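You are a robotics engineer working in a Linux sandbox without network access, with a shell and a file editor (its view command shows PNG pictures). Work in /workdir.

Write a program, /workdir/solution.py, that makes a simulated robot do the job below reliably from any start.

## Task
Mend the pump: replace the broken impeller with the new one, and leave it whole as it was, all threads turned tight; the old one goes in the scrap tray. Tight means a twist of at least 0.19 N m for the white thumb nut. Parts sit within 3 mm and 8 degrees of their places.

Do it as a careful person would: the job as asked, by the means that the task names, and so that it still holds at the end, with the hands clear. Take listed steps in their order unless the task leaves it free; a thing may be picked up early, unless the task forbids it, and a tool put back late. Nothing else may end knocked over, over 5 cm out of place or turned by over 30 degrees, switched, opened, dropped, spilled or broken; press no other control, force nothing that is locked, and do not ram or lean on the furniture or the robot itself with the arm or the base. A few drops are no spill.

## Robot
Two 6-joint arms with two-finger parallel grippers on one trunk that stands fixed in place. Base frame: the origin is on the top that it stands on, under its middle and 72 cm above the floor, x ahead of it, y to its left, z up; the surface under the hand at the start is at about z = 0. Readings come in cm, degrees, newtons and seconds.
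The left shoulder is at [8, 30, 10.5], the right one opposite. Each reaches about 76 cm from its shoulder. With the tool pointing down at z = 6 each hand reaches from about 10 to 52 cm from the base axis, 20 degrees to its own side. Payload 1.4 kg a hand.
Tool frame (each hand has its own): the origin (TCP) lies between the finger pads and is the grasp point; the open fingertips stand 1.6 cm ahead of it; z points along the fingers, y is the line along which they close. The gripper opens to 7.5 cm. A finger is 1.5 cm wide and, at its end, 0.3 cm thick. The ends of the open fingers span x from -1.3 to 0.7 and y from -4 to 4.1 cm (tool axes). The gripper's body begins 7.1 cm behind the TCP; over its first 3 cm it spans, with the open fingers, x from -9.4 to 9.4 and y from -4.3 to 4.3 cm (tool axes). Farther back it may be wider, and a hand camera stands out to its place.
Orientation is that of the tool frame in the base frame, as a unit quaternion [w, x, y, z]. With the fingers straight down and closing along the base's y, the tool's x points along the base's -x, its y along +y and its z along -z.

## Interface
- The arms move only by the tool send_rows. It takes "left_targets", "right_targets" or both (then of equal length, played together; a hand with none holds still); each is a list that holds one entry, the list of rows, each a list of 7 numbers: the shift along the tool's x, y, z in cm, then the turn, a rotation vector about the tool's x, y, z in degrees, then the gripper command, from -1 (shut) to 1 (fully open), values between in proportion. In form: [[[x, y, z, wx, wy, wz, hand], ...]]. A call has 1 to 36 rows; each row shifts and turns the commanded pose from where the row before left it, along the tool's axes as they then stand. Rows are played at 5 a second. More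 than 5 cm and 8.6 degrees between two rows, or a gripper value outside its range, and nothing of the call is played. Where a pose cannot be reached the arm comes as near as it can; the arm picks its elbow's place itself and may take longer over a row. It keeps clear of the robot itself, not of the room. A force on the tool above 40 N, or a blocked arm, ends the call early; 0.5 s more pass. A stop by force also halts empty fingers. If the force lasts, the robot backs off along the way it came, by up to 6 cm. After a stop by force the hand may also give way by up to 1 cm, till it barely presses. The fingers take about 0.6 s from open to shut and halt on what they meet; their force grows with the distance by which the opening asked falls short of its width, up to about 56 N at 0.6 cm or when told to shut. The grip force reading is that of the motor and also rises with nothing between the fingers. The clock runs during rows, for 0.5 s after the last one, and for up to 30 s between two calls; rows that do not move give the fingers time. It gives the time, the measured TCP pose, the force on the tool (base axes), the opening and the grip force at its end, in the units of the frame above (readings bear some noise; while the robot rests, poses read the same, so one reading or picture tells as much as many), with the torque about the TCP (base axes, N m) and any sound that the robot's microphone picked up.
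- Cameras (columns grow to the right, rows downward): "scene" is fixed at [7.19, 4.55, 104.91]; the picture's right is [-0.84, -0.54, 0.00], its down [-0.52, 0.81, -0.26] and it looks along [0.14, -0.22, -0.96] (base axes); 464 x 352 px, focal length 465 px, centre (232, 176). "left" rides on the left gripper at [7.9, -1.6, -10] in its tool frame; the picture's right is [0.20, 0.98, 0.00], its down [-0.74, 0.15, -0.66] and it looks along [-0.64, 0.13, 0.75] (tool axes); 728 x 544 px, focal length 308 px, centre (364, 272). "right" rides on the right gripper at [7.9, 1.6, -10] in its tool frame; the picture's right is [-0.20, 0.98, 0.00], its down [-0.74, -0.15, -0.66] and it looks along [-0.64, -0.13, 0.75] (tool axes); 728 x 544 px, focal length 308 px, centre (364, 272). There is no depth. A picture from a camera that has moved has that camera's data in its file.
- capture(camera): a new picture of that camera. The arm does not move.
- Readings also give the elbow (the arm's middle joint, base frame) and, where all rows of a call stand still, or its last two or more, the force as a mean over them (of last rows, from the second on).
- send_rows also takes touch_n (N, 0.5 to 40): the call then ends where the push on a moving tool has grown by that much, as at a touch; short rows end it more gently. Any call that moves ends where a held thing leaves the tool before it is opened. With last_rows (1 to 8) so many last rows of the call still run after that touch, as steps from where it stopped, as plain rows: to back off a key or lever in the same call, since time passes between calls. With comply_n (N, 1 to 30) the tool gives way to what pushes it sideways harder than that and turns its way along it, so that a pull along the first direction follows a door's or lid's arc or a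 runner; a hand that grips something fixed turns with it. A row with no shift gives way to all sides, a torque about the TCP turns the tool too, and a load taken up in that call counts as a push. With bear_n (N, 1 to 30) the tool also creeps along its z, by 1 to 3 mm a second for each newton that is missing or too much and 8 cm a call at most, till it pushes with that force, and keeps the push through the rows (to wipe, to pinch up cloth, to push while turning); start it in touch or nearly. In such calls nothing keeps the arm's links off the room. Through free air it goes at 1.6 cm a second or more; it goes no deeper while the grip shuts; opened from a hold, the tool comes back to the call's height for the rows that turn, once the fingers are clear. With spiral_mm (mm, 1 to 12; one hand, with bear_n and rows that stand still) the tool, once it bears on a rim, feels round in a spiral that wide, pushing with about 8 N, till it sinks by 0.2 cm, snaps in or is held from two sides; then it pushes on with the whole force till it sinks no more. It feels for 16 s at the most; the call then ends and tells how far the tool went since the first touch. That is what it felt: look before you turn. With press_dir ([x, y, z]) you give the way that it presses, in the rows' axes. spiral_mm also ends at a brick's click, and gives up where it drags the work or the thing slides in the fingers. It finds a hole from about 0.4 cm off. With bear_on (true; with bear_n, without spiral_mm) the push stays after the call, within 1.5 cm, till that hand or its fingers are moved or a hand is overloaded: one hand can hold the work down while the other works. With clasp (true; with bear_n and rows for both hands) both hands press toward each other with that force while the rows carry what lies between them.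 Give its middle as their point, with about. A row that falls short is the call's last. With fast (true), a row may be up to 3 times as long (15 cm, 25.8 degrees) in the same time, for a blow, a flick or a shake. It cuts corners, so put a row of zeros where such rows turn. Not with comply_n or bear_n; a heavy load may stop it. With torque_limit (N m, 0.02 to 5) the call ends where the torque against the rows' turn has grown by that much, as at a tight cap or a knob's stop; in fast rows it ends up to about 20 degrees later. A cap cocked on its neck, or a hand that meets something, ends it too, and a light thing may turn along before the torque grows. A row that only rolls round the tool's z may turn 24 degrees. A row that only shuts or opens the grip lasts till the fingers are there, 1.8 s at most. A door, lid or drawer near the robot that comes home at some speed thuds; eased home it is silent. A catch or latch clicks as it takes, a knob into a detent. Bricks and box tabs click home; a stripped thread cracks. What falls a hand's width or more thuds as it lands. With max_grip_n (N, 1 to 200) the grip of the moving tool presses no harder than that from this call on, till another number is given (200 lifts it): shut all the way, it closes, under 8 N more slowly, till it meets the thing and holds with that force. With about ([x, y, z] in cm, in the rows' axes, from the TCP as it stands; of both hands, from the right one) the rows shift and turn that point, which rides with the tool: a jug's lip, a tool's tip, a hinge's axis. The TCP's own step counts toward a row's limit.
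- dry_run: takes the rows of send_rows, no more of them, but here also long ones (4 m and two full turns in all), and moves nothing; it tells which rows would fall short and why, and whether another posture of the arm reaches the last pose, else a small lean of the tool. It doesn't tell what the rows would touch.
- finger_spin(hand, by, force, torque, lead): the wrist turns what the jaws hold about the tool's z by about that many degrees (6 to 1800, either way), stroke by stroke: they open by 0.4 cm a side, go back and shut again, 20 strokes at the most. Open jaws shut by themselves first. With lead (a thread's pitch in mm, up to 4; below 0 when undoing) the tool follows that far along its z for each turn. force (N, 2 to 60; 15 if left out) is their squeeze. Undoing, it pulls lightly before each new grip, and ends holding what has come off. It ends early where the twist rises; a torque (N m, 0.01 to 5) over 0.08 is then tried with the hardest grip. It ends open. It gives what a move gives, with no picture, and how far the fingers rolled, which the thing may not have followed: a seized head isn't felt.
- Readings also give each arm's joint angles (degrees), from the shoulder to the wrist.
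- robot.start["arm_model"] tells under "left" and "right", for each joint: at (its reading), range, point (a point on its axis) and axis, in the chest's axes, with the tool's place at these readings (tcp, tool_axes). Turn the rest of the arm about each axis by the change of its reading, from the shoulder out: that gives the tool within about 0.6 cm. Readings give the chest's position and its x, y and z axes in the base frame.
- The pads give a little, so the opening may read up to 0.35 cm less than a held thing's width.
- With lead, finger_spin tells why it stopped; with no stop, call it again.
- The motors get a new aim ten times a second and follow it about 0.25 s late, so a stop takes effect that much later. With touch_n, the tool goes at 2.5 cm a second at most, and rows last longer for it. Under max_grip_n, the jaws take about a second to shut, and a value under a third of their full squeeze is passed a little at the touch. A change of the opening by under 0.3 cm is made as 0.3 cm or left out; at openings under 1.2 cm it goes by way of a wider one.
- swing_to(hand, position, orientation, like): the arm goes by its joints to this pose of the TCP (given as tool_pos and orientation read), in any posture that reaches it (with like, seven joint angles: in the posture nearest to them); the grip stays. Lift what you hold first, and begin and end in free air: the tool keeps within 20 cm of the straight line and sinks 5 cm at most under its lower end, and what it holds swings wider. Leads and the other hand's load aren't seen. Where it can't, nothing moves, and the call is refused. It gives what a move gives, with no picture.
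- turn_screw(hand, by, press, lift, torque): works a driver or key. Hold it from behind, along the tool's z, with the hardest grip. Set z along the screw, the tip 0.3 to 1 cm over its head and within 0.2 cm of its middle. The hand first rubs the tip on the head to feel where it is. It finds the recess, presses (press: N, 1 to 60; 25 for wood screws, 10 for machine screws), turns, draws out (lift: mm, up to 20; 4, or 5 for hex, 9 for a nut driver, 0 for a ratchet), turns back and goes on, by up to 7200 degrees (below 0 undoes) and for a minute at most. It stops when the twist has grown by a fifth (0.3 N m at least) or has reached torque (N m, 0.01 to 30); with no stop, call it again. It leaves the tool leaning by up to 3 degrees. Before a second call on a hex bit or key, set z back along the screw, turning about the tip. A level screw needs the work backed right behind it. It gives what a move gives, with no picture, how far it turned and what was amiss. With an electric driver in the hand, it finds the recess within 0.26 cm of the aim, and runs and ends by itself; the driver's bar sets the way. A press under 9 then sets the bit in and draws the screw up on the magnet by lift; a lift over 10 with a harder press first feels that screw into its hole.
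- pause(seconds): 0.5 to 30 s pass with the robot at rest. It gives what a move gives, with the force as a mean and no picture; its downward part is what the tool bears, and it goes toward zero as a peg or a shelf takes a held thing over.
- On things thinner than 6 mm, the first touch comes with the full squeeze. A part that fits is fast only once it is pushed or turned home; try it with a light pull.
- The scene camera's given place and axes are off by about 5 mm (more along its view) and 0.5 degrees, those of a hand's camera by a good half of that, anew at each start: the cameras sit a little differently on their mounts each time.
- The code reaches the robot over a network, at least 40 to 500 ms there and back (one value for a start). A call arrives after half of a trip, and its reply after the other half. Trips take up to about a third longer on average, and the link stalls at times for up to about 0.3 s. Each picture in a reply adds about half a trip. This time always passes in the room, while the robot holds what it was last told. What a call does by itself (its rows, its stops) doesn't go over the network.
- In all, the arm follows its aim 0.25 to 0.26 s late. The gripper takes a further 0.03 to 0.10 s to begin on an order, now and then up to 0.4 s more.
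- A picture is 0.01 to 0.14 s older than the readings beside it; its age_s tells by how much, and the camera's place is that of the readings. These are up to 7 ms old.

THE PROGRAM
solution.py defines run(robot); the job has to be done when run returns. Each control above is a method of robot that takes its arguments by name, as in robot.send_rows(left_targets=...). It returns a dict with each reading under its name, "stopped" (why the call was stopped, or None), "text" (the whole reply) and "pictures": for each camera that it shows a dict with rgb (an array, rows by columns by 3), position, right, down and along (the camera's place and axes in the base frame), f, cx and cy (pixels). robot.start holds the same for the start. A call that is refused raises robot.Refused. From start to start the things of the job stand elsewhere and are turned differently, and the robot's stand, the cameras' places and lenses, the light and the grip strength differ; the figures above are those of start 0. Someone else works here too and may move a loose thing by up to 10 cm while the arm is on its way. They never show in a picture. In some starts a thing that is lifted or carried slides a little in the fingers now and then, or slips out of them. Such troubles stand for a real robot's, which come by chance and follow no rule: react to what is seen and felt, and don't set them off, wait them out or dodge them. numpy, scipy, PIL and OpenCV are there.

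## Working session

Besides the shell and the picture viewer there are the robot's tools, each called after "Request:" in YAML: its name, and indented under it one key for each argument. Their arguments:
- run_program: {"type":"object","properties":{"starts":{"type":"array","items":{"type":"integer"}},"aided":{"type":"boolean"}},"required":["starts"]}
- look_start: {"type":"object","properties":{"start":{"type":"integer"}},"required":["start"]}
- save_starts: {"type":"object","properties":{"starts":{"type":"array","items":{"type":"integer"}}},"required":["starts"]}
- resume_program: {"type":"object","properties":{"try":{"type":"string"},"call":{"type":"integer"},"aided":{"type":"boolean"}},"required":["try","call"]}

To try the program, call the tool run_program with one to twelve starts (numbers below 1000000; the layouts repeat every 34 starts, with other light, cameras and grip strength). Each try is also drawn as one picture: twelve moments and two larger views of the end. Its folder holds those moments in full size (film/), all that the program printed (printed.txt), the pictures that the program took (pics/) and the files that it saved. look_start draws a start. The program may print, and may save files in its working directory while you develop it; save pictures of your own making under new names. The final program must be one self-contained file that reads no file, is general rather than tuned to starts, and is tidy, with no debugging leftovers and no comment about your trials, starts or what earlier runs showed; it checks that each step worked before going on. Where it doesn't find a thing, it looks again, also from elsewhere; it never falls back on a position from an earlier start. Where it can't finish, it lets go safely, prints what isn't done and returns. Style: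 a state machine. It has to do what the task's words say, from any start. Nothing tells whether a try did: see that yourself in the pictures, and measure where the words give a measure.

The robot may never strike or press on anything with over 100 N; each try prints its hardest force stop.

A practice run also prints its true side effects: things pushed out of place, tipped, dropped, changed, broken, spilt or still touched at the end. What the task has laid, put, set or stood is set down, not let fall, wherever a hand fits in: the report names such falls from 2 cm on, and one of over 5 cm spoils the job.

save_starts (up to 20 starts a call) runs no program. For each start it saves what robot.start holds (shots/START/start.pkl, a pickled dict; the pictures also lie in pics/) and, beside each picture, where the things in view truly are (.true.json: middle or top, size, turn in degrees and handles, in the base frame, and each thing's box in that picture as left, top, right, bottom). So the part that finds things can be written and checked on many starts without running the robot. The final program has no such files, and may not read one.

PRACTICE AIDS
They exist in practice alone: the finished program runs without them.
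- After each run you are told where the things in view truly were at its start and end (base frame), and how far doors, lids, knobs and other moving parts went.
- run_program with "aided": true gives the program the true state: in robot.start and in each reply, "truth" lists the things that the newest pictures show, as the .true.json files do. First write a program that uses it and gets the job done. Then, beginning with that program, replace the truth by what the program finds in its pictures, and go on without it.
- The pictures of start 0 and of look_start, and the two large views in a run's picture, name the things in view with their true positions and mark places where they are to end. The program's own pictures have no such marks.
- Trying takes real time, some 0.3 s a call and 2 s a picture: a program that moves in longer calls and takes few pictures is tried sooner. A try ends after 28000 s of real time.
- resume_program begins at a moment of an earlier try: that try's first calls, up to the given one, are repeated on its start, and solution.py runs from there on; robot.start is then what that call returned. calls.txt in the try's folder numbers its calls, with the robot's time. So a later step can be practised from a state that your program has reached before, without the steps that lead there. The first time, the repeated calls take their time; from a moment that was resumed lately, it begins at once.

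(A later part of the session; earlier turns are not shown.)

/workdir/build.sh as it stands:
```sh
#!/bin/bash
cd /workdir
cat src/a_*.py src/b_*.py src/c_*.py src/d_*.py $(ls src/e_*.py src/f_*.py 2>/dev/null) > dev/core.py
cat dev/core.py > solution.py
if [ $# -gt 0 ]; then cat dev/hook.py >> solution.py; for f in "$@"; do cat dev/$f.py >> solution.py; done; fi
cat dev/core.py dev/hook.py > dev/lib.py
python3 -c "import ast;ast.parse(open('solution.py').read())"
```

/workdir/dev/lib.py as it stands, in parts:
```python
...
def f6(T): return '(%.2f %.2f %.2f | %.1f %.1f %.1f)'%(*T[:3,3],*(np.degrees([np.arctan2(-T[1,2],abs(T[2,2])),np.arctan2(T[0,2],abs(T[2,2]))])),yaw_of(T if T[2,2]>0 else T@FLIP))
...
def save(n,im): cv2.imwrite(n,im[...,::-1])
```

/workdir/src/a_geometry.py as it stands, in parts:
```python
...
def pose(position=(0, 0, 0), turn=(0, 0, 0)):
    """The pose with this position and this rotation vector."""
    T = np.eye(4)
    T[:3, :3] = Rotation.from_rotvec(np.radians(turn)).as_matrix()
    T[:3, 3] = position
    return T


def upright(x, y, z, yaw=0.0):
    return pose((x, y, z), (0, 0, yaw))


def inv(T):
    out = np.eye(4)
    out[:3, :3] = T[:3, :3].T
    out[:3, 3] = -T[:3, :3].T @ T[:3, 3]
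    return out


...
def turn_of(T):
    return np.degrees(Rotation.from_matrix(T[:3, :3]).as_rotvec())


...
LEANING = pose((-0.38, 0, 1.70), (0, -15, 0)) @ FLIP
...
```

```bash
cd /workdir; cut -c1-230 runs/010_start8/printed.txt | sed -n '1,12p;24,72p'; cut -c1-230 runs/010_start0/printed.txt | sed -n '5,12p;36,56p'
```

```text
fingers 0.51 [ 0.55 -0.24  0.34]
pump 0.87 (24.59 18.62 -0.04 | -1.8 -3.1 -25.2) (22.99 19.57 -0.01 | -0.0 -0.1 -24.5)
pump 0.81 (23.14 18.94 0.10 | -0.5 -0.8 -24.5) (22.71 19.46 0.02 | 0.1 -0.3 -26.3)
pump 0.91 (23.00 19.28 -0.02 | 0.7 -0.5 -26.4) (22.72 19.35 -0.01 | 0.5 -0.2 -26.9)
  see hover 0.83 308 (22.50 19.26 0.14 | -0.4 -0.3 -26.9)
   ready #12 t=23.9 (-0.31 0.24 9.61 | 0.7 -0.1 -99.4) cz=9.61 F=[ 0.5 -0.3 -2.1] Tz=-0.03 gap=3.81 gf=0.1 stopped in row 5 (left hand): the force on the tool passed its limit at 42 N (the readings are from after the stop); the co
  see ready 0.26 275 (22.72 19.50 0.12 | -0.6 -0.7 -26.8)
   turned #14 t=30.0 (0.19 -0.08 9.06 | -0.4 -0.5 98.7) cz=8.84 F=[ 1.  -2.   5.5] Tz=-0.07 gap=2.39 gf=55.3   [([24.1,19.6,5.2],-26.0,0),([18.7,19.2,9.3],174.0,0)]
   back #15 t=33.6 (-0.23 0.14 8.92 | 0.4 0.4 -99.4) cz=8.83 F=[-1.1 -1.7 -1.6] Tz=0.09 gap=3.81 gf=0.1   [([24.1,19.6,5.2],-26.0,0),([18.7,19.2,9.3],172.0,0)]
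   turned #16 t=39.4 (0.15 -0.16 8.98 | -0.4 -0.5 98.8) cz=8.90 F=[ 1.7 -1.6  0.1] Tz=-0.08 gap=2.33 gf=55.1   [([24.1,19.6,5.2],-26.0,0),([18.7,19.2,9.4],11.0,0)]
   back #17 t=43.0 (-0.20 0.13 8.93 | 0.5 0.4 -99.2) cz=8.89 F=[-1.1  0.7 -2. ] Tz=0.05 gap=3.75 gf=0.0   [([24.1,19.6,5.2],-26.0,0),([18.7,19.2,9.4],8.0,0)]
   turned #18 t=48.8 (0.11 -0.23 8.99 | -0.5 -0.2 98.7) cz=8.96 F=[ 1.9 -1.8  0.3] Tz=-0.1 gap=2.39 gf=54.7   [([24.1,19.6,5.2],-26.0,0),([18.7,19.2,9.4],-153.0,0)]
   back #30 t=99.8 (-0.24 0.09 9.31 | 0.4 0.4 -99.1) cz=9.22 F=[-0.9 -0.1 -2.1] Tz=0.04 gap=3.78 gf=0.0   [([24.0,19.9,5.2],-28.0,0),([18.6,19.7,9.7],120.0,0)]
  see ready 0.72 274 (22.59 19.90 -0.01 | -0.4 0.6 -29.1)
   turned #32 t=105.8 (0.03 -0.45 9.37 | -1.3 -0.1 99.1) cz=9.29 F=[-1.1 -0.6 -0.9] Tz=-0.06 gap=2.36 gf=54.4   [([24.0,20.0,5.2],-28.0,0),([18.6,19.8,9.7],-44.0,0)]
   pull #33 t=107.4 (0.04 -0.38 9.52 | -1.2 0.1 99.8) cz=9.69 F=[  0.6   1.  -11.8] Tz=-0.03 gap=2.36 gf=54.8   [([24.0,19.9,5.2],-28.0,0),([18.6,19.8,9.8],-43.0,0)]
   back #34 t=111.1 (-0.21 0.03 9.31 | 0.2 0.5 -99.4) cz=9.28 F=[-0.9  0.5 -1.4] Tz=0.06 gap=3.78 gf=0.0   [([24.0,20.0,5.2],-28.0,0),([18.6,19.8,9.7],-43.0,0)]
   turned #35 t=116.8 (-0.13 -0.31 9.38 | -0.8 0.4 99.2) cz=9.34 F=[0.  0.9 0.9] Tz=-0.03 gap=2.33 gf=55.3   [([24.0,20.1,5.2],-29.0,0),([18.6,20.0,9.8],157.0,0)]
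   pull #36 t=118.7 (-0.12 -0.27 9.49 | -0.7 0.4 99.8) cz=9.75 F=[  0.8   1.2 -11.3] Tz=-0.08 gap=2.33 gf=55.4   [([24.0,20.1,5.2],-29.0,0),([18.6,20.0,9.9],158.0,0)]
   back #37 t=122.3 (-0.18 0.04 9.35 | 0.1 0.4 -99.3) cz=9.33 F=[-1.5  1.2 -1.2] Tz=0.01 gap=3.84 gf=0.0   [([24.0,20.1,5.2],-29.0,0),([18.6,20.0,9.8],158.0,0)]
   turned #38 t=128.1 (-0.18 -0.07 9.46 | -0.3 0.1 99.0) cz=9.40 F=[-1.8  0.6  0.1] Tz=-0.03 gap=2.39 gf=55.3   [([24.0,20.1,5.2],-29.0,0),([18.5,20.1,9.9],-3.0,0)]
   pull #39 t=129.7 (-0.26 -0.13 9.80 | -0.4 0.2 99.5) cz=9.79 F=[ 0.3  1.8 -1.6] Tz=-0.03 gap=2.39 gf=55.0   [([24.0,20.1,5.2],-29.0,0),([18.5,20.1,10.2],-3.0,0)]
   pull2 #40 t=131.6 (-0.19 -0.07 10.20 | -0.4 0.1 99.7) cz=10.19 F=[-1.4  0.4 -2.2] Tz=-0.01 gap=2.39 gf=55.0   [([24.0,20.1,5.2],-29.0,0),([18.5,20.1,10.6],-3.0,0)]
   up #41 t=133.3 (-0.14 -0.04 11.37 | -0.4 0.1 99.8) cz=11.39 F=[-2.   0.1 -2.4] Tz=0.0 gap=2.39 gf=54.5   [([24.0,20.1,5.2],-29.0,0),([18.6,20.1,11.8],-3.0,0)]
  see off 0.75 276 (22.48 19.68 0.11 | 0.1 0.4 -30.4)
  see off 0.75 253 (22.39 19.94 0.14 | -0.4 -0.1 -30.4)
   over #52 t=148.7 (-0.01 0.08 9.81 | 0.3 0.2 99.8) cz=9.69 F=[-1.4  1.7 -1.7] Tz=-0.06 gap=2.39 gf=55.3   [([24.0,20.1,5.2],-29.0,0),([18.4,20.3,10.3],-4.0,1)]
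  see over 0.53 244 (22.36 19.28 0.08 | -1.4 0.9 -31.0)
   over #58 t=156.2 (-0.03 0.06 9.82 | 0.4 0.1 99.9) cz=9.67 F=[-0.6 -0.5  1.1] Tz=0.05 gap=2.39 gf=54.6   [([24.0,20.1,5.2],-29.0,0),([18.6,19.8,10.3],-4.0,1)]
   down #59 t=158.6 (-0.31 0.04 9.51 | 0.2 0.3 100.1) cz=9.24 F=[-1.  -1.4  4.8] Tz=0.0 gap=2.39 gf=54.9   [([24.0,20.1,5.2],-29.0,0),([18.4,20.0,10.1],-4.0,0)]
   turned #60 t=164.1 (-0.10 0.32 9.28 | 0.9 0.2 -98.9) cz=9.24 F=[-0.7  0.9 -0.7] Tz=0.04 gap=2.39 gf=55.0   [([23.9,20.1,5.2],-29.0,0),([18.5,20.0,9.8],156.0,0)]
   pull #61 t=165.8 (-0.00 0.30 9.41 | 0.8 0.4 -99.6) cz=9.65 F=[  0.1   0.2 -13.7] Tz=0.06 gap=2.39 gf=54.8   [([23.9,20.1,5.2],-29.0,0),([18.6,20.0,9.9],155.0,0)]
   back #62 t=169.5 (-0.19 -0.05 9.39 | -0.3 0.5 99.3) cz=9.35 F=[ 0.2  1.7 -1.7] Tz=-0.04 gap=3.78 gf=0.1   [([23.9,20.1,5.2],-29.0,0),([18.5,20.0,9.8],158.0,0)]
   turned #63 t=175.2 (-0.05 0.40 9.30 | 1.2 0.4 -98.7) cz=9.18 F=[-1.1 -0.4  0.7] Tz=0.06 gap=2.33 gf=55.1   [([23.9,20.1,5.2],-29.0,0),([18.5,20.0,9.8],-40.0,0)]
   pull #64 t=176.8 (-0.04 0.45 9.38 | 1.2 0.4 -99.3) cz=9.59 F=[ -1.4   0.5 -12.4] Tz=0.08 gap=2.33 gf=54.7   [([23.9,20.1,5.2],-29.0,0),([18.5,20.0,9.8],-41.0,0)]
   back #65 t=180.5 (-0.16 -0.07 9.35 | -0.1 0.2 99.4) cz=9.29 F=[ 0.2  1.4 -2.2] Tz=-0.07 gap=3.84 gf=0.1   [([23.9,20.1,5.2],-29.0,0),([18.5,20.0,9.8],-40.0,0)]
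   turned #66 t=186.3 (-0.04 0.44 9.27 | 1.3 0.1 -98.8) cz=9.12 F=[0.1 2.8 3.8] Tz=0.07 gap=2.39 gf=54.9   [([23.9,20.1,5.2],-29.0,0),([18.5,20.0,9.7],122.0,0)]
   back #67 t=190.0 (-0.18 -0.17 9.33 | -0.4 0.5 99.3) cz=9.23 F=[-0.3  1.2 -0.9] Tz=-0.06 gap=3.78 gf=0.0   [([23.9,20.1,5.2],-29.0,0),([18.5,20.0,9.7],122.0,0)]
   turned #68 t=195.7 (-0.04 0.46 9.26 | 1.3 0.3 -98.7) cz=9.07 F=[0.4 0.8 4.6] Tz=0.09 gap=2.36 gf=54.7   [([23.9,20.1,5.2],-29.0,0),([18.5,20.0,9.6],-75.0,0)]
   back #69 t=199.4 (-0.20 -0.08 9.20 | -0.1 0.4 99.5) cz=9.17 F=[0.5 2.1 0. ] Tz=-0.01 gap=3.75 gf=0.1   [([23.9,20.1,5.2],-29.0,0),([18.5,20.0,9.6],-74.0,0)]
   turned #70 t=205.1 (-0.02 0.46 9.11 | 1.5 0.0 -98.5) cz=9.01 F=[ 0.4 -0.5  0.8] Tz=0.11 gap=2.36 gf=54.7   [([23.9,20.1,5.2],-29.0,0),([18.5,20.0,9.6],86.0,0)]
   back #71 t=208.8 (-0.20 -0.14 9.25 | -0.3 0.5 99.2) cz=9.12 F=[-0.8  2.5 -2.2] Tz=-0.06 gap=3.78 gf=0.0   [([23.9,20.1,5.2],-29.0,0),([18.5,20.0,9.6],87.0,0)]
   turned #72 t=214.6 (-0.06 0.50 9.15 | 1.4 0.4 -98.9) cz=8.96 F=[-0.6  1.1  3.8] Tz=0.03 gap=2.39 gf=55.0   [([23.9,20.1,5.2],-29.0,0),([18.5,20.0,9.5],-111.0,0)]
   back #73 t=218.3 (-0.22 -0.14 9.12 | -0.2 0.6 99.3) cz=9.07 F=[ 0.1  2.1 -1.7] Tz=-0.03 gap=3.78 gf=0.1   [([23.9,20.1,5.2],-29.0,0),([18.5,20.0,9.5],-111.0,0)]
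   turned #74 t=224.0 (-0.05 0.46 9.03 | 1.4 0.3 -98.8) cz=8.90 F=[1.7 0.9 4.4] Tz=0.05 gap=2.33 gf=55.2   [([23.9,20.1,5.2],-29.0,0),([18.5,20.0,9.5],51.0,0)]
   back #75 t=227.7 (-0.12 -0.15 9.09 | -0.5 0.1 99.2) cz=9.01 F=[-0.4  1.2 -0.2] Tz=-0.06 gap=3.84 gf=0.1   [([23.9,20.1,5.2],-29.0,0),([18.5,20.0,9.5],51.0,0)]
   turned #76 t=233.6 (-0.07 0.53 8.98 | 1.5 0.4 -98.7) cz=8.85 F=[ 1.  -0.7 -0.4] Tz=0.1 gap=2.39 gf=54.3   [([23.9,20.1,5.2],-29.0,0),([18.5,20.0,9.4],-148.0,0)]
   back #77 t=237.3 (-0.21 -0.15 9.06 | -0.3 0.2 99.4) cz=8.96 F=[-1.2  1.5 -1.9] Tz=-0.03 gap=3.78 gf=0.0   [([23.9,20.1,5.2],-29.0,0),([18.5,20.0,9.4],-148.0,0)]
   turned #78 t=244.0 (-0.07 0.44 8.97 | 1.4 0.2 -98.7) cz=8.79 F=[ 1.2 -0.5  3.8] Tz=0.1 gap=2.36 gf=55.2   [([23.9,20.1,5.2],-29.0,0),([18.5,20.0,9.4],16.0,0)]
   back #79 t=247.7 (-0.20 -0.13 8.93 | -0.1 0.4 99.4) cz=8.90 F=[ 0.7  0.7 -1.3] Tz=-0.03 gap=3.75 gf=0.1   [([23.9,20.1,5.2],-29.0,0),([18.5,20.0,9.4],17.0,0)]
   turned #80 t=255.3 (-0.05 0.50 8.88 | 1.5 0.5 -98.9) cz=8.74 F=[-0.4  0.8 -0.3] Tz=0.07 gap=2.36 gf=54.9   [([23.9,20.1,5.2],-29.0,0),([18.5,20.0,9.3],177.0,0)]
   back #81 t=259.0 (-0.25 -0.10 8.90 | -0.3 0.4 99.3) cz=8.84 F=[ 0.2  1.5 -2.3] Tz=-0.02 gap=3.78 gf=0.0   [([23.9,20.1,5.2],-29.0,0),([18.5,20.0,9.3],177.0,0)]
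   turned #82 t=266.5 (-0.04 0.44 8.82 | 1.2 0.3 -99.0) cz=8.68 F=[1.2 1.7 1.5] Tz=0.07 gap=2.39 gf=54.9   [([23.9,20.1,5.2],-29.0,0),([18.5,20.0,9.3],-20.0,0)]
   back #83 t=270.0 (-0.19 -0.15 8.88 | -0.4 0.3 99.4) cz=8.84 F=[ 0.4  1.9 -2.8] Tz=-0.07 gap=3.78 gf=0.0   [([23.9,20.1,5.2],-29.0,0),([18.5,20.0,9.3],-20.0,0)]
   turned #84 t=273.4 (-0.47 0.04 8.86 | 0.2 0.9 45.6) cz=8.86 F=[-0.2  1.3  1.1] Tz=-0.31 gap=2.33 gf=54.9 stopped in row 11 (left hand): the torque grew by the amount asked; the commanded pose is now the measured one  [([23.9,20
   held #85 t=274.8 (-0.47 0.03 8.86 | 0.2 0.8 46.4) cz=8.86 F=[-0.6  1.1  0.3] Tz=-0.21 gap=2.33 gf=55.2   [([23.9,20.1,5.2],-29.0,0),([18.5,20.0,9.3],-74.0,0)]
   open #86 t=276.4 (-0.41 0.04 8.85 | 0.1 0.7 47.9) cz=8.86 F=[-0.2 -0.1  0.6] Tz=0.0 gap=3.84 gf=0.1   [([23.9,20.1,5.2],-29.0,0),([18.5,20.0,9.2],-74.0,0)]
  see end 0.79 280 (22.30 19.69 0.13 | -0.1 0.0 -30.3)
  see hover 0.85 262 (22.23 -16.36 0.06 | -0.1 0.1 -35.3)
   ready #12 t=25.2 (-0.14 0.19 8.84 | 0.5 0.2 -99.7) cz=8.79 F=[0.5 0.  1.3] Tz=0.04 gap=3.81 gf=0.1   [([21.7,-16.0,5.2],-35.0,0),([16.3,-15.5,9.2],-35.0,0)]
  see ready 0.84 250 (22.22 -16.26 0.06 | -0.1 -0.1 -35.1)
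   turned #14 t=29.6 (-0.01 -0.15 8.83 | -0.6 -0.1 98.3) cz=8.85 F=[0.3 0.2 3.2] Tz=-0.07 gap=2.34 gf=55.4   [([21.7,-16.0,5.2],-35.0,0),([16.3,-15.5,9.3],163.0,0)]
   back #15 t=33.4 (0.05 0.06 8.76 | 0.4 -0.3 -99.5) cz=8.85 F=[-0.4 -1.7 -2.4] Tz=0.06 gap=3.82 gf=0.0   [([21.7,-16.0,5.2],-35.0,0),([16.3,-15.5,9.3],164.0,0)]
   turned #16 t=37.1 (-0.02 -0.12 8.80 | -0.4 -0.0 98.4) cz=8.91 F=[-0.8  0.2 -0.1] Tz=-0.04 gap=2.38 gf=56.1   [([21.7,-16.0,5.2],-35.0,0),([16.3,-15.5,9.4],3.0,0)]
   back #17 t=41.0 (0.09 0.12 8.80 | 0.6 -0.1 -99.3) cz=8.90 F=[-1.4 -2.6 -2.7] Tz=0.01 gap=3.78 gf=0.1   [([21.7,-16.0,5.2],-35.0,0),([16.3,-15.5,9.4],4.0,0)]
   turned #18 t=44.9 (-0.03 -0.12 8.85 | -0.2 0.1 98.6) cz=8.96 F=[-1.8  1.6 -0.4] Tz=-0.01 gap=2.35 gf=56.3   [([21.7,-16.0,5.2],-35.0,0),([16.3,-15.5,9.4],-160.0,0)]
  see off 0.86 207 (22.26 -16.12 0.03 | 0.2 0.1 -35.8)
  see off 0.77 232 (22.22 -16.22 0.14 | -0.0 -0.1 -36.6)
   over #49 t=129.1 (0.03 -0.02 9.77 | -0.2 -0.0 100.4) cz=9.83 F=[1.  0.4 1. ] Tz=0.0 gap=2.35 gf=56.1   [([21.7,-15.8,5.2],-36.0,0),([16.4,-15.3,10.3],-8.0,3)]
  see over 0.86 218 (22.25 -15.99 0.03 | 0.4 0.2 -35.8)
   over #53 t=134.3 (0.03 0.01 9.81 | 0.1 0.1 100.2) cz=9.82 F=[-1.4 -1.1 -0.1] Tz=-0.01 gap=2.35 gf=55.7   [([21.7,-15.8,5.2],-36.0,0),([16.3,-15.2,10.3],-8.0,3)]
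   down #54 t=136.9 (-0.05 0.00 9.38 | 0.2 -0.2 100.2) cz=9.26 F=[0.9 1.5 4. ] Tz=0.02 gap=2.35 gf=56.0   [([21.7,-15.8,5.2],-36.0,0),([16.3,-15.3,9.8],-8.0,0)]
   turned #55 t=140.5 (-0.14 0.11 9.30 | 0.4 0.3 -98.3) cz=9.25 F=[1.2 0.2 3.7] Tz=0.07 gap=2.34 gf=55.9   [([21.7,-15.8,5.2],-36.0,0),([16.3,-15.3,9.8],152.0,0)]
   pull #56 t=142.5 (-0.16 0.10 9.35 | 0.4 0.3 -99.3) cz=9.65 F=[-1.7 -2.  -9. ] Tz=0.03 gap=2.34 gf=56.1   [([21.7,-15.8,5.2],-36.0,0),([16.3,-15.3,9.8],150.0,0)]
   back #57 t=146.3 (0.11 -0.14 9.28 | -0.3 -0.2 99.3) cz=9.35 F=[-0.2  0.9  0.2] Tz=-0.03 gap=3.74 gf=0.1   [([21.7,-15.8,5.2],-36.0,0),([16.3,-15.3,9.8],150.0,0)]
   turned #58 t=150.1 (-0.10 0.25 9.10 | 0.5 0.0 -98.3) cz=9.20 F=[0.5 0.4 0.1] Tz=0.1 gap=2.38 gf=55.5   [([21.7,-15.8,5.2],-36.0,0),([16.3,-15.3,9.7],-48.0,0)]
   pull #59 t=151.8 (-0.05 0.25 9.25 | 0.5 0.2 -99.6) cz=9.60 F=[ -0.8  -2.7 -14.4] Tz=-0.01 gap=2.38 gf=55.9   [([21.7,-15.8,5.2],-37.0,0),([16.3,-15.2,9.8],-49.0,0)]
   back #60 t=155.6 (0.03 -0.16 9.20 | -0.3 -0.2 99.7) cz=9.30 F=[-2.7 -0.5 -1.4] Tz=-0.05 gap=3.79 gf=0.0   [([21.7,-15.8,5.2],-37.0,0),([16.3,-15.1,9.7],-49.0,0)]
   turned #61 t=159.4 (-0.02 0.38 9.08 | 1.0 -0.0 -98.6) cz=9.14 F=[-1.1 -0.7  4.2] Tz=0.1 gap=2.35 gf=56.2   [([21.7,-15.8,5.2],-37.0,0),([16.3,-15.1,9.7],113.0,0)]
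   back #62 t=163.2 (0.01 -0.17 9.18 | -0.4 -0.1 99.3) cz=9.23 F=[-3.1 -1.3 -1.9] Tz=-0.03 gap=3.74 gf=0.1   [([21.7,-15.8,5.2],-37.0,0),([16.3,-15.1,9.7],113.0,0)]
   turned #63 t=167.1 (-0.01 0.41 9.05 | 1.1 0.0 -98.5) cz=9.09 F=[-0.3 -1.4  0.6] Tz=0.04 gap=2.35 gf=55.9   [([21.7,-15.8,5.2],-37.0,0),([16.3,-15.1,9.6],-87.0,0)]
   back #64 t=170.8 (0.07 -0.18 9.13 | -0.5 -0.1 99.5) cz=9.18 F=[-2.5 -0.7 -1.7] Tz=0.0 gap=3.74 gf=0.1   [([21.7,-15.8,5.2],-37.0,0),([16.3,-15.1,9.6],-88.0,0)]
   turned #65 t=174.6 (-0.02 0.40 9.04 | 1.3 -0.0 -98.6) cz=9.02 F=[-2.   0.1  1.1] Tz=0.1 gap=2.38 gf=56.1   [([21.7,-15.8,5.2],-37.0,0),([16.3,-15.1,9.6],74.0,0)]
   back #66 t=178.4 (0.03 -0.17 9.06 | -0.7 -0.2 99.6) cz=9.13 F=[-1.8 -2.4 -1.4] Tz=-0.01 gap=3.79 gf=0.1   [([21.7,-15.8,5.2],-37.0,0),([16.3,-15.1,9.6],73.0,0)]
   turned #67 t=182.2 (0.00 0.43 8.96 | 1.4 0.1 -98.5) cz=8.97 F=[-2.4 -1.6  0. ] Tz=0.06 gap=2.34 gf=55.7   [([21.7,-15.8,5.2],-37.0,0),([16.3,-15.1,9.5],-124.0,0)]
   back #68 t=186.0 (0.06 -0.16 9.03 | -0.5 -0.1 99.3) cz=9.07 F=[-0.6 -0.7 -1.8] Tz=-0.01 gap=3.82 gf=0.2   [([21.7,-15.8,5.2],-37.0,0),([16.3,-15.1,9.5],-125.0,0)]
   turned #69 t=189.8 (-0.03 0.42 8.90 | 1.2 -0.0 -98.2) cz=8.92 F=[ 0.1 -0.2 -0.6] Tz=0.11 gap=2.37 gf=56.4   [([21.7,-15.8,5.2],-37.0,0),([16.3,-15.1,9.5],36.0,0)]
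```

```bash
cd /workdir; cat > dev/x5.py <<'E'
def run(robot):
    print([k for k in robot.start], list(robot.start.get('pictures',{})))
    side='right'
    def row(deg,hand=-1):
        D=inv(LEANING)@upright(0,0,0,deg)@LEANING
        return [*map(float,np.round(D[:3,3],2)),*map(float,np.round(turn_of(D),2)),hand]
    def show(r,tag):
        w,x,y,z=r[side+'_orientation']; T=pose(r[side+'_tool_pos'],np.degrees(Rotation.from_quat([x,y,z,w]).as_rotvec()))@inv(LEANING)
        tt=[(t['centre'],t['yaw']) for t in r['truth'] if 'centre' in t and ('body' in t['name'] or ('nut' in t['name'] and t['centre'][1]<-9))]
        print(tag,f6(T),r[side+'_force'],r[side+'_wrist_torque'],r['stopped'] or '',{k:v for k,v in r.items() if not k.startswith(_STD)},tt)
    show(robot.start,'start')
    r=robot.send_rows(right_targets=[[row(0)]*2]); show(r,'shut')
    for i in range(14):
        r=robot.send_rows(right_targets=[[row(-2)]*2+[row(0)]*2]); show(r,f'{4*i+4}')
    r=robot.send_rows(right_targets=[[row(0,0)]*3]); show(r,'open'); print(r['text'])
E
./build.sh x5
```

```text
(no output)
```

Request:
resume_program:
  try: "010_start3"
  call: 78
  aided: true

```text
start 3: the program ran to its end; ended at 263 s after 16 calls; force stops 0; side effects: none; picture: runs/011_start3/film.png
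truly, at the start (base frame, cm): drain pump body middle [26.7, -6.6, 5.2], turned -101.0 degrees; new impeller middle [23.9, 23.7, 1.9], turned -91.0 degrees; grey pump cover middle [27.8, -6.8, 10.0], turned -101.0 degrees; orange shaft cap middle [26.7, -6.6, 10.3], turned -101.0 degrees; white thumb nut middle [32.0, -7.6, 9.2], turned -101.0 degrees; white thumb nut middle [24.9, -1.5, 9.2], turned -101.0 degrees; white thumb nut middle [23.2, -10.7, 9.2], turned -101.0 degrees; scrap tray top [22.9, -29.5, 0.4], turned -77.0 degrees; blue spares tray middle [23.9, 23.7, 0.6], turned -91.0 degrees; scrap tray middle [22.9, -29.5, 1.3], turned -77.0 degrees; pump leaflet middle [58.4, -3.6, 13.3], turned -92.0 degrees
truly, at the end (base frame, cm): drain pump body middle [26.8, -6.6, 5.2], turned -101.0 degrees; new impeller middle [23.9, 23.7, 1.9], turned -91.0 degrees; grey pump cover middle [27.8, -6.8, 10.0], turned -101.0 degrees; orange shaft cap middle [26.8, -6.6, 10.3], turned -101.0 degrees; white thumb nut middle [32.1, -7.6, 9.2], turned -100.0 degrees; white thumb nut middle [24.9, -1.5, 9.2], turned -100.0 degrees; white thumb nut middle [23.2, -10.7, 9.2], turned -110.0 degrees; scrap tray top [22.9, -29.5, 0.4], turned -77.0 degrees; blue spares tray middle [23.9, 23.7, 0.6], turned -91.0 degrees; scrap tray middle [22.9, -29.5, 1.3], turned -77.0 degrees; pump leaflet middle [58.4, -3.6, 13.3], turned -92.0 degrees
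4 0.2 -47.8) [-1.6, -2.9, -0.1] [0.16, -0.08, 0.39]  {} [([26.7, -6.6, 5.2], -101.0), ([23.2, -10.7, 9.3], -95.0)]
20 (22.72 -9.71 8.98 | 2.3 0.0 -51.5) [-1.5, -2.1, -1.0] [0.11, -0.05, 0.44]  {} [([26.7, -6.6, 5.2], -101.0), ([23.2, -10.7, 9.2], -99.0)]
24 (22.75 -9.75 8.99 | 2.3 0.2 -55.0) [-1.7, -1.5, 0.3] [-0.09, -0.03, 0.48]  {} [([26.7, -6.6, 5.2], -101.0), ([23.2, -10.7, 9.2], -101.0)]
28 (22.75 -9.75 9.00 | 2.5 0.3 -59.1) [-2.7, -1.5, 1.3] [0.16, -0.19, 0.54]  {} [([26.7, -6.6, 5.2], -101.0), ([23.2, -10.7, 9.2], -105.0)]
32 (22.78 -9.77 8.98 | 2.6 0.2 -62.7) [-2.2, -0.8, -0.3] [-0.04, -0.12, 0.6]  {} [([26.7, -6.6, 5.2], -101.0), ([23.2, -10.7, 9.2], -107.0)]
36 (22.81 -9.77 8.97 | 3.2 0.8 -64.4) [-3.2, -1.6, 0.9] [0.24, -0.46, 0.51]  {} [([26.7, -6.6, 5.2], -101.0), ([23.2, -10.7, 9.2], -108.0)]
40 (22.82 -9.79 8.98 | 3.6 1.3 -65.7) [-3.9, -0.8, -0.2] [0.25, -0.58, 0.45]  {} [([26.7, -6.6, 5.2], -101.0), ([23.2, -10.7, 9.2], -109.0)]
44 (22.85 -9.83 8.97 | 3.8 1.8 -66.6) [-5.9, -1.1, 0.0] [0.2, -0.6, 0.38]  {} [([26.7, -6.6, 5.2], -101.0), ([23.2, -10.7, 9.2], -109.0)]
48 (22.88 -9.85 8.99 | 4.7 2.6 -67.8) [-6.0, 0.9, 0.6] [0.19, -0.67, 0.27]  {} [([26.7, -6.6, 5.2], -101.0), ([23.2, -10.7, 9.3], -110.0)]
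52 (22.91 -9.86 9.02 | 5.2 3.0 -68.5) [-4.8, 2.9, -0.3] [0.21, -0.54, 0.27]  {} [([26.8, -6.6, 5.2], -101.0), ([23.3, -10.7, 9.3], -110.0)]
56 (22.94 -9.88 9.06 | 5.6 3.5 -69.2) [-7.4, 0.8, -0.1] [0.18, -0.52, 0.24]  {} [([26.8, -6.6, 5.2], -101.0), ([23.3, -10.7, 9.3], -110.0)]
open (23.61 -10.50 8.98 | 4.0 1.7 -71.0) [-2.3, -3.1, -1.1] [0.04, 0.04, 0.0]  {} [([26.8, -6.6, 5.2], -101.0), ([23.2, -10.7, 9.2], -110.0)]
clock: 263.2
left_tool_pos: [30.1, 24.05, 12.98]
left_orientation: [0.003, 0.005, 1.0, -0.006]
left_force: [0.0, 0.0, 0.1]
left_mean force: [0.03, -0.08, -0.02]
left_wrist_torque: [-0.03, -0.02, -0.03]
left_finger_gap: 7.49
left_finger_force: 0.1
left_joint angles: [11.5, 3.8, 0.0, 99.6, 76.2, 89.4, 10.9]
left_elbow: [9.7, 29.28, 36.81]
right_tool_pos: [23.54, -10.26, 10.7]
right_orientation: [0.074, 0.578, 0.811, -0.056]
right_force: [-2.3, -3.1, -1.1]
right_mean force: [-2.32, -0.99, -1.32]
right_wrist_torque: [0.04, 0.04, 0.0]
right_finger_gap: 3.76
right_finger_force: 0.2
right_joint angles: [45.8, -1.3, 0.0, 108.9, 77.6, 99.3, 117.1]
right_elbow: [7.02, -29.01, 36.9]
right joints allow a turn about the tool's z of: [0.0, -250.0]
chest position: [-0.0, -0.0, 10.5]
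chest axes: [[1.0, 0.0, 0.0], [0.0, 1.0, 0.0], [0.0, 0.0, 1.0]]
```

```bash
cd /workdir; cut -c1-260 runs/011_start3/printed.txt | head -12
```

```text
['stopped', 'text', 'clock', 'left_tool_pos', 'left_orientation', 'left_force', 'left_mean force', 'left_wrist_torque', 'left_finger_gap', 'left_finger_force', 'left_joint angles', 'left_elbow', 'right_tool_pos', 'right_orientation', 'right_force', 'right_mean
start (22.78 -9.73 9.02 | 2.6 -0.1 -36.1) [-0.9, 2.0, 3.2] [0.18, -0.08, -0.2]  {'arm_model': {'left': {'at': [11.49, 3.74, 0.01, 99.6, 76.24, 89.37, 10.87], 'range': [[-148.0, 173.0], [-88.0, 118.0], [0.0, 0.0], [2.0, 175.0], [-88.0, 88.0], [2.0, 178.0], [-11
shut (22.78 -9.73 9.02 | 2.5 0.1 -36.0) [0.5, 2.8, 2.2] [-0.36, 0.14, -0.19]  {} [([26.7, -6.6, 5.2], -101.0), ([23.2, -10.7, 9.3], -87.0)]
4 (22.77 -9.74 9.01 | 2.6 0.1 -36.5) [-0.4, -2.2, -0.6] [0.14, -0.01, 0.3]  {} [([26.7, -6.6, 5.2], -101.0), ([23.2, -10.7, 9.3], -87.0)]
8 (22.77 -9.72 9.01 | 2.5 0.1 -40.3) [-0.8, -2.5, 0.3] [0.07, -0.06, 0.35]  {} [([26.7, -6.6, 5.2], -101.0), ([23.2, -10.7, 9.3], -90.0)]
12 (22.76 -9.72 9.00 | 2.4 0.1 -44.1) [-1.8, -3.8, -0.1] [0.17, -0.08, 0.37]  {} [([26.7, -6.6, 5.2], -101.0), ([23.2, -10.7, 9.3], -93.0)]
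16 (22.77 -9.74 8.99 | 2.4 0.2 -47.8) [-1.6, -2.9, -0.1] [0.16, -0.08, 0.39]  {} [([26.7, -6.6, 5.2], -101.0), ([23.2, -10.7, 9.3], -95.0)]
20 (22.72 -9.71 8.98 | 2.3 0.0 -51.5) [-1.5, -2.1, -1.0] [0.11, -0.05, 0.44]  {} [([26.7, -6.6, 5.2], -101.0), ([23.2, -10.7, 9.2], -99.0)]
24 (22.75 -9.75 8.99 | 2.3 0.2 -55.0) [-1.7, -1.5, 0.3] [-0.09, -0.03, 0.48]  {} [([26.7, -6.6, 5.2], -101.0), ([23.2, -10.7, 9.2], -101.0)]
28 (22.75 -9.75 9.00 | 2.5 0.3 -59.1) [-2.7, -1.5, 1.3] [0.16, -0.19, 0.54]  {} [([26.7, -6.6, 5.2], -101.0), ([23.2, -10.7, 9.2], -105.0)]
32 (22.78 -9.77 8.98 | 2.6 0.2 -62.7) [-2.2, -0.8, -0.3] [-0.04, -0.12, 0.6]  {} [([26.7, -6.6, 5.2], -101.0), ([23.2, -10.7, 9.2], -107.0)]
36 (22.81 -9.77 8.97 | 3.2 0.8 -64.4) [-3.2, -1.6, 0.9] [0.24, -0.46, 0.51]  {} [([26.7, -6.6, 5.2], -101.0), ([23.2, -10.7, 9.2], -108.0)]
```

```bash
cd /workdir
python3 - <<'E'
from PIL import Image
import glob
ims=[Image.open(glob.glob(f'/workdir/shots/{s}/pics/*scene.png')[0]).convert('RGB') for s in range(34)]
W=Image.new('RGB',(6*310,6*235))
for i,im in enumerate(ims): W.paste(im.resize((310,235)),((i%6)*310,(i//6)*235))
W.save('/tmp/m.png')
E
```

```text
(no output)
```

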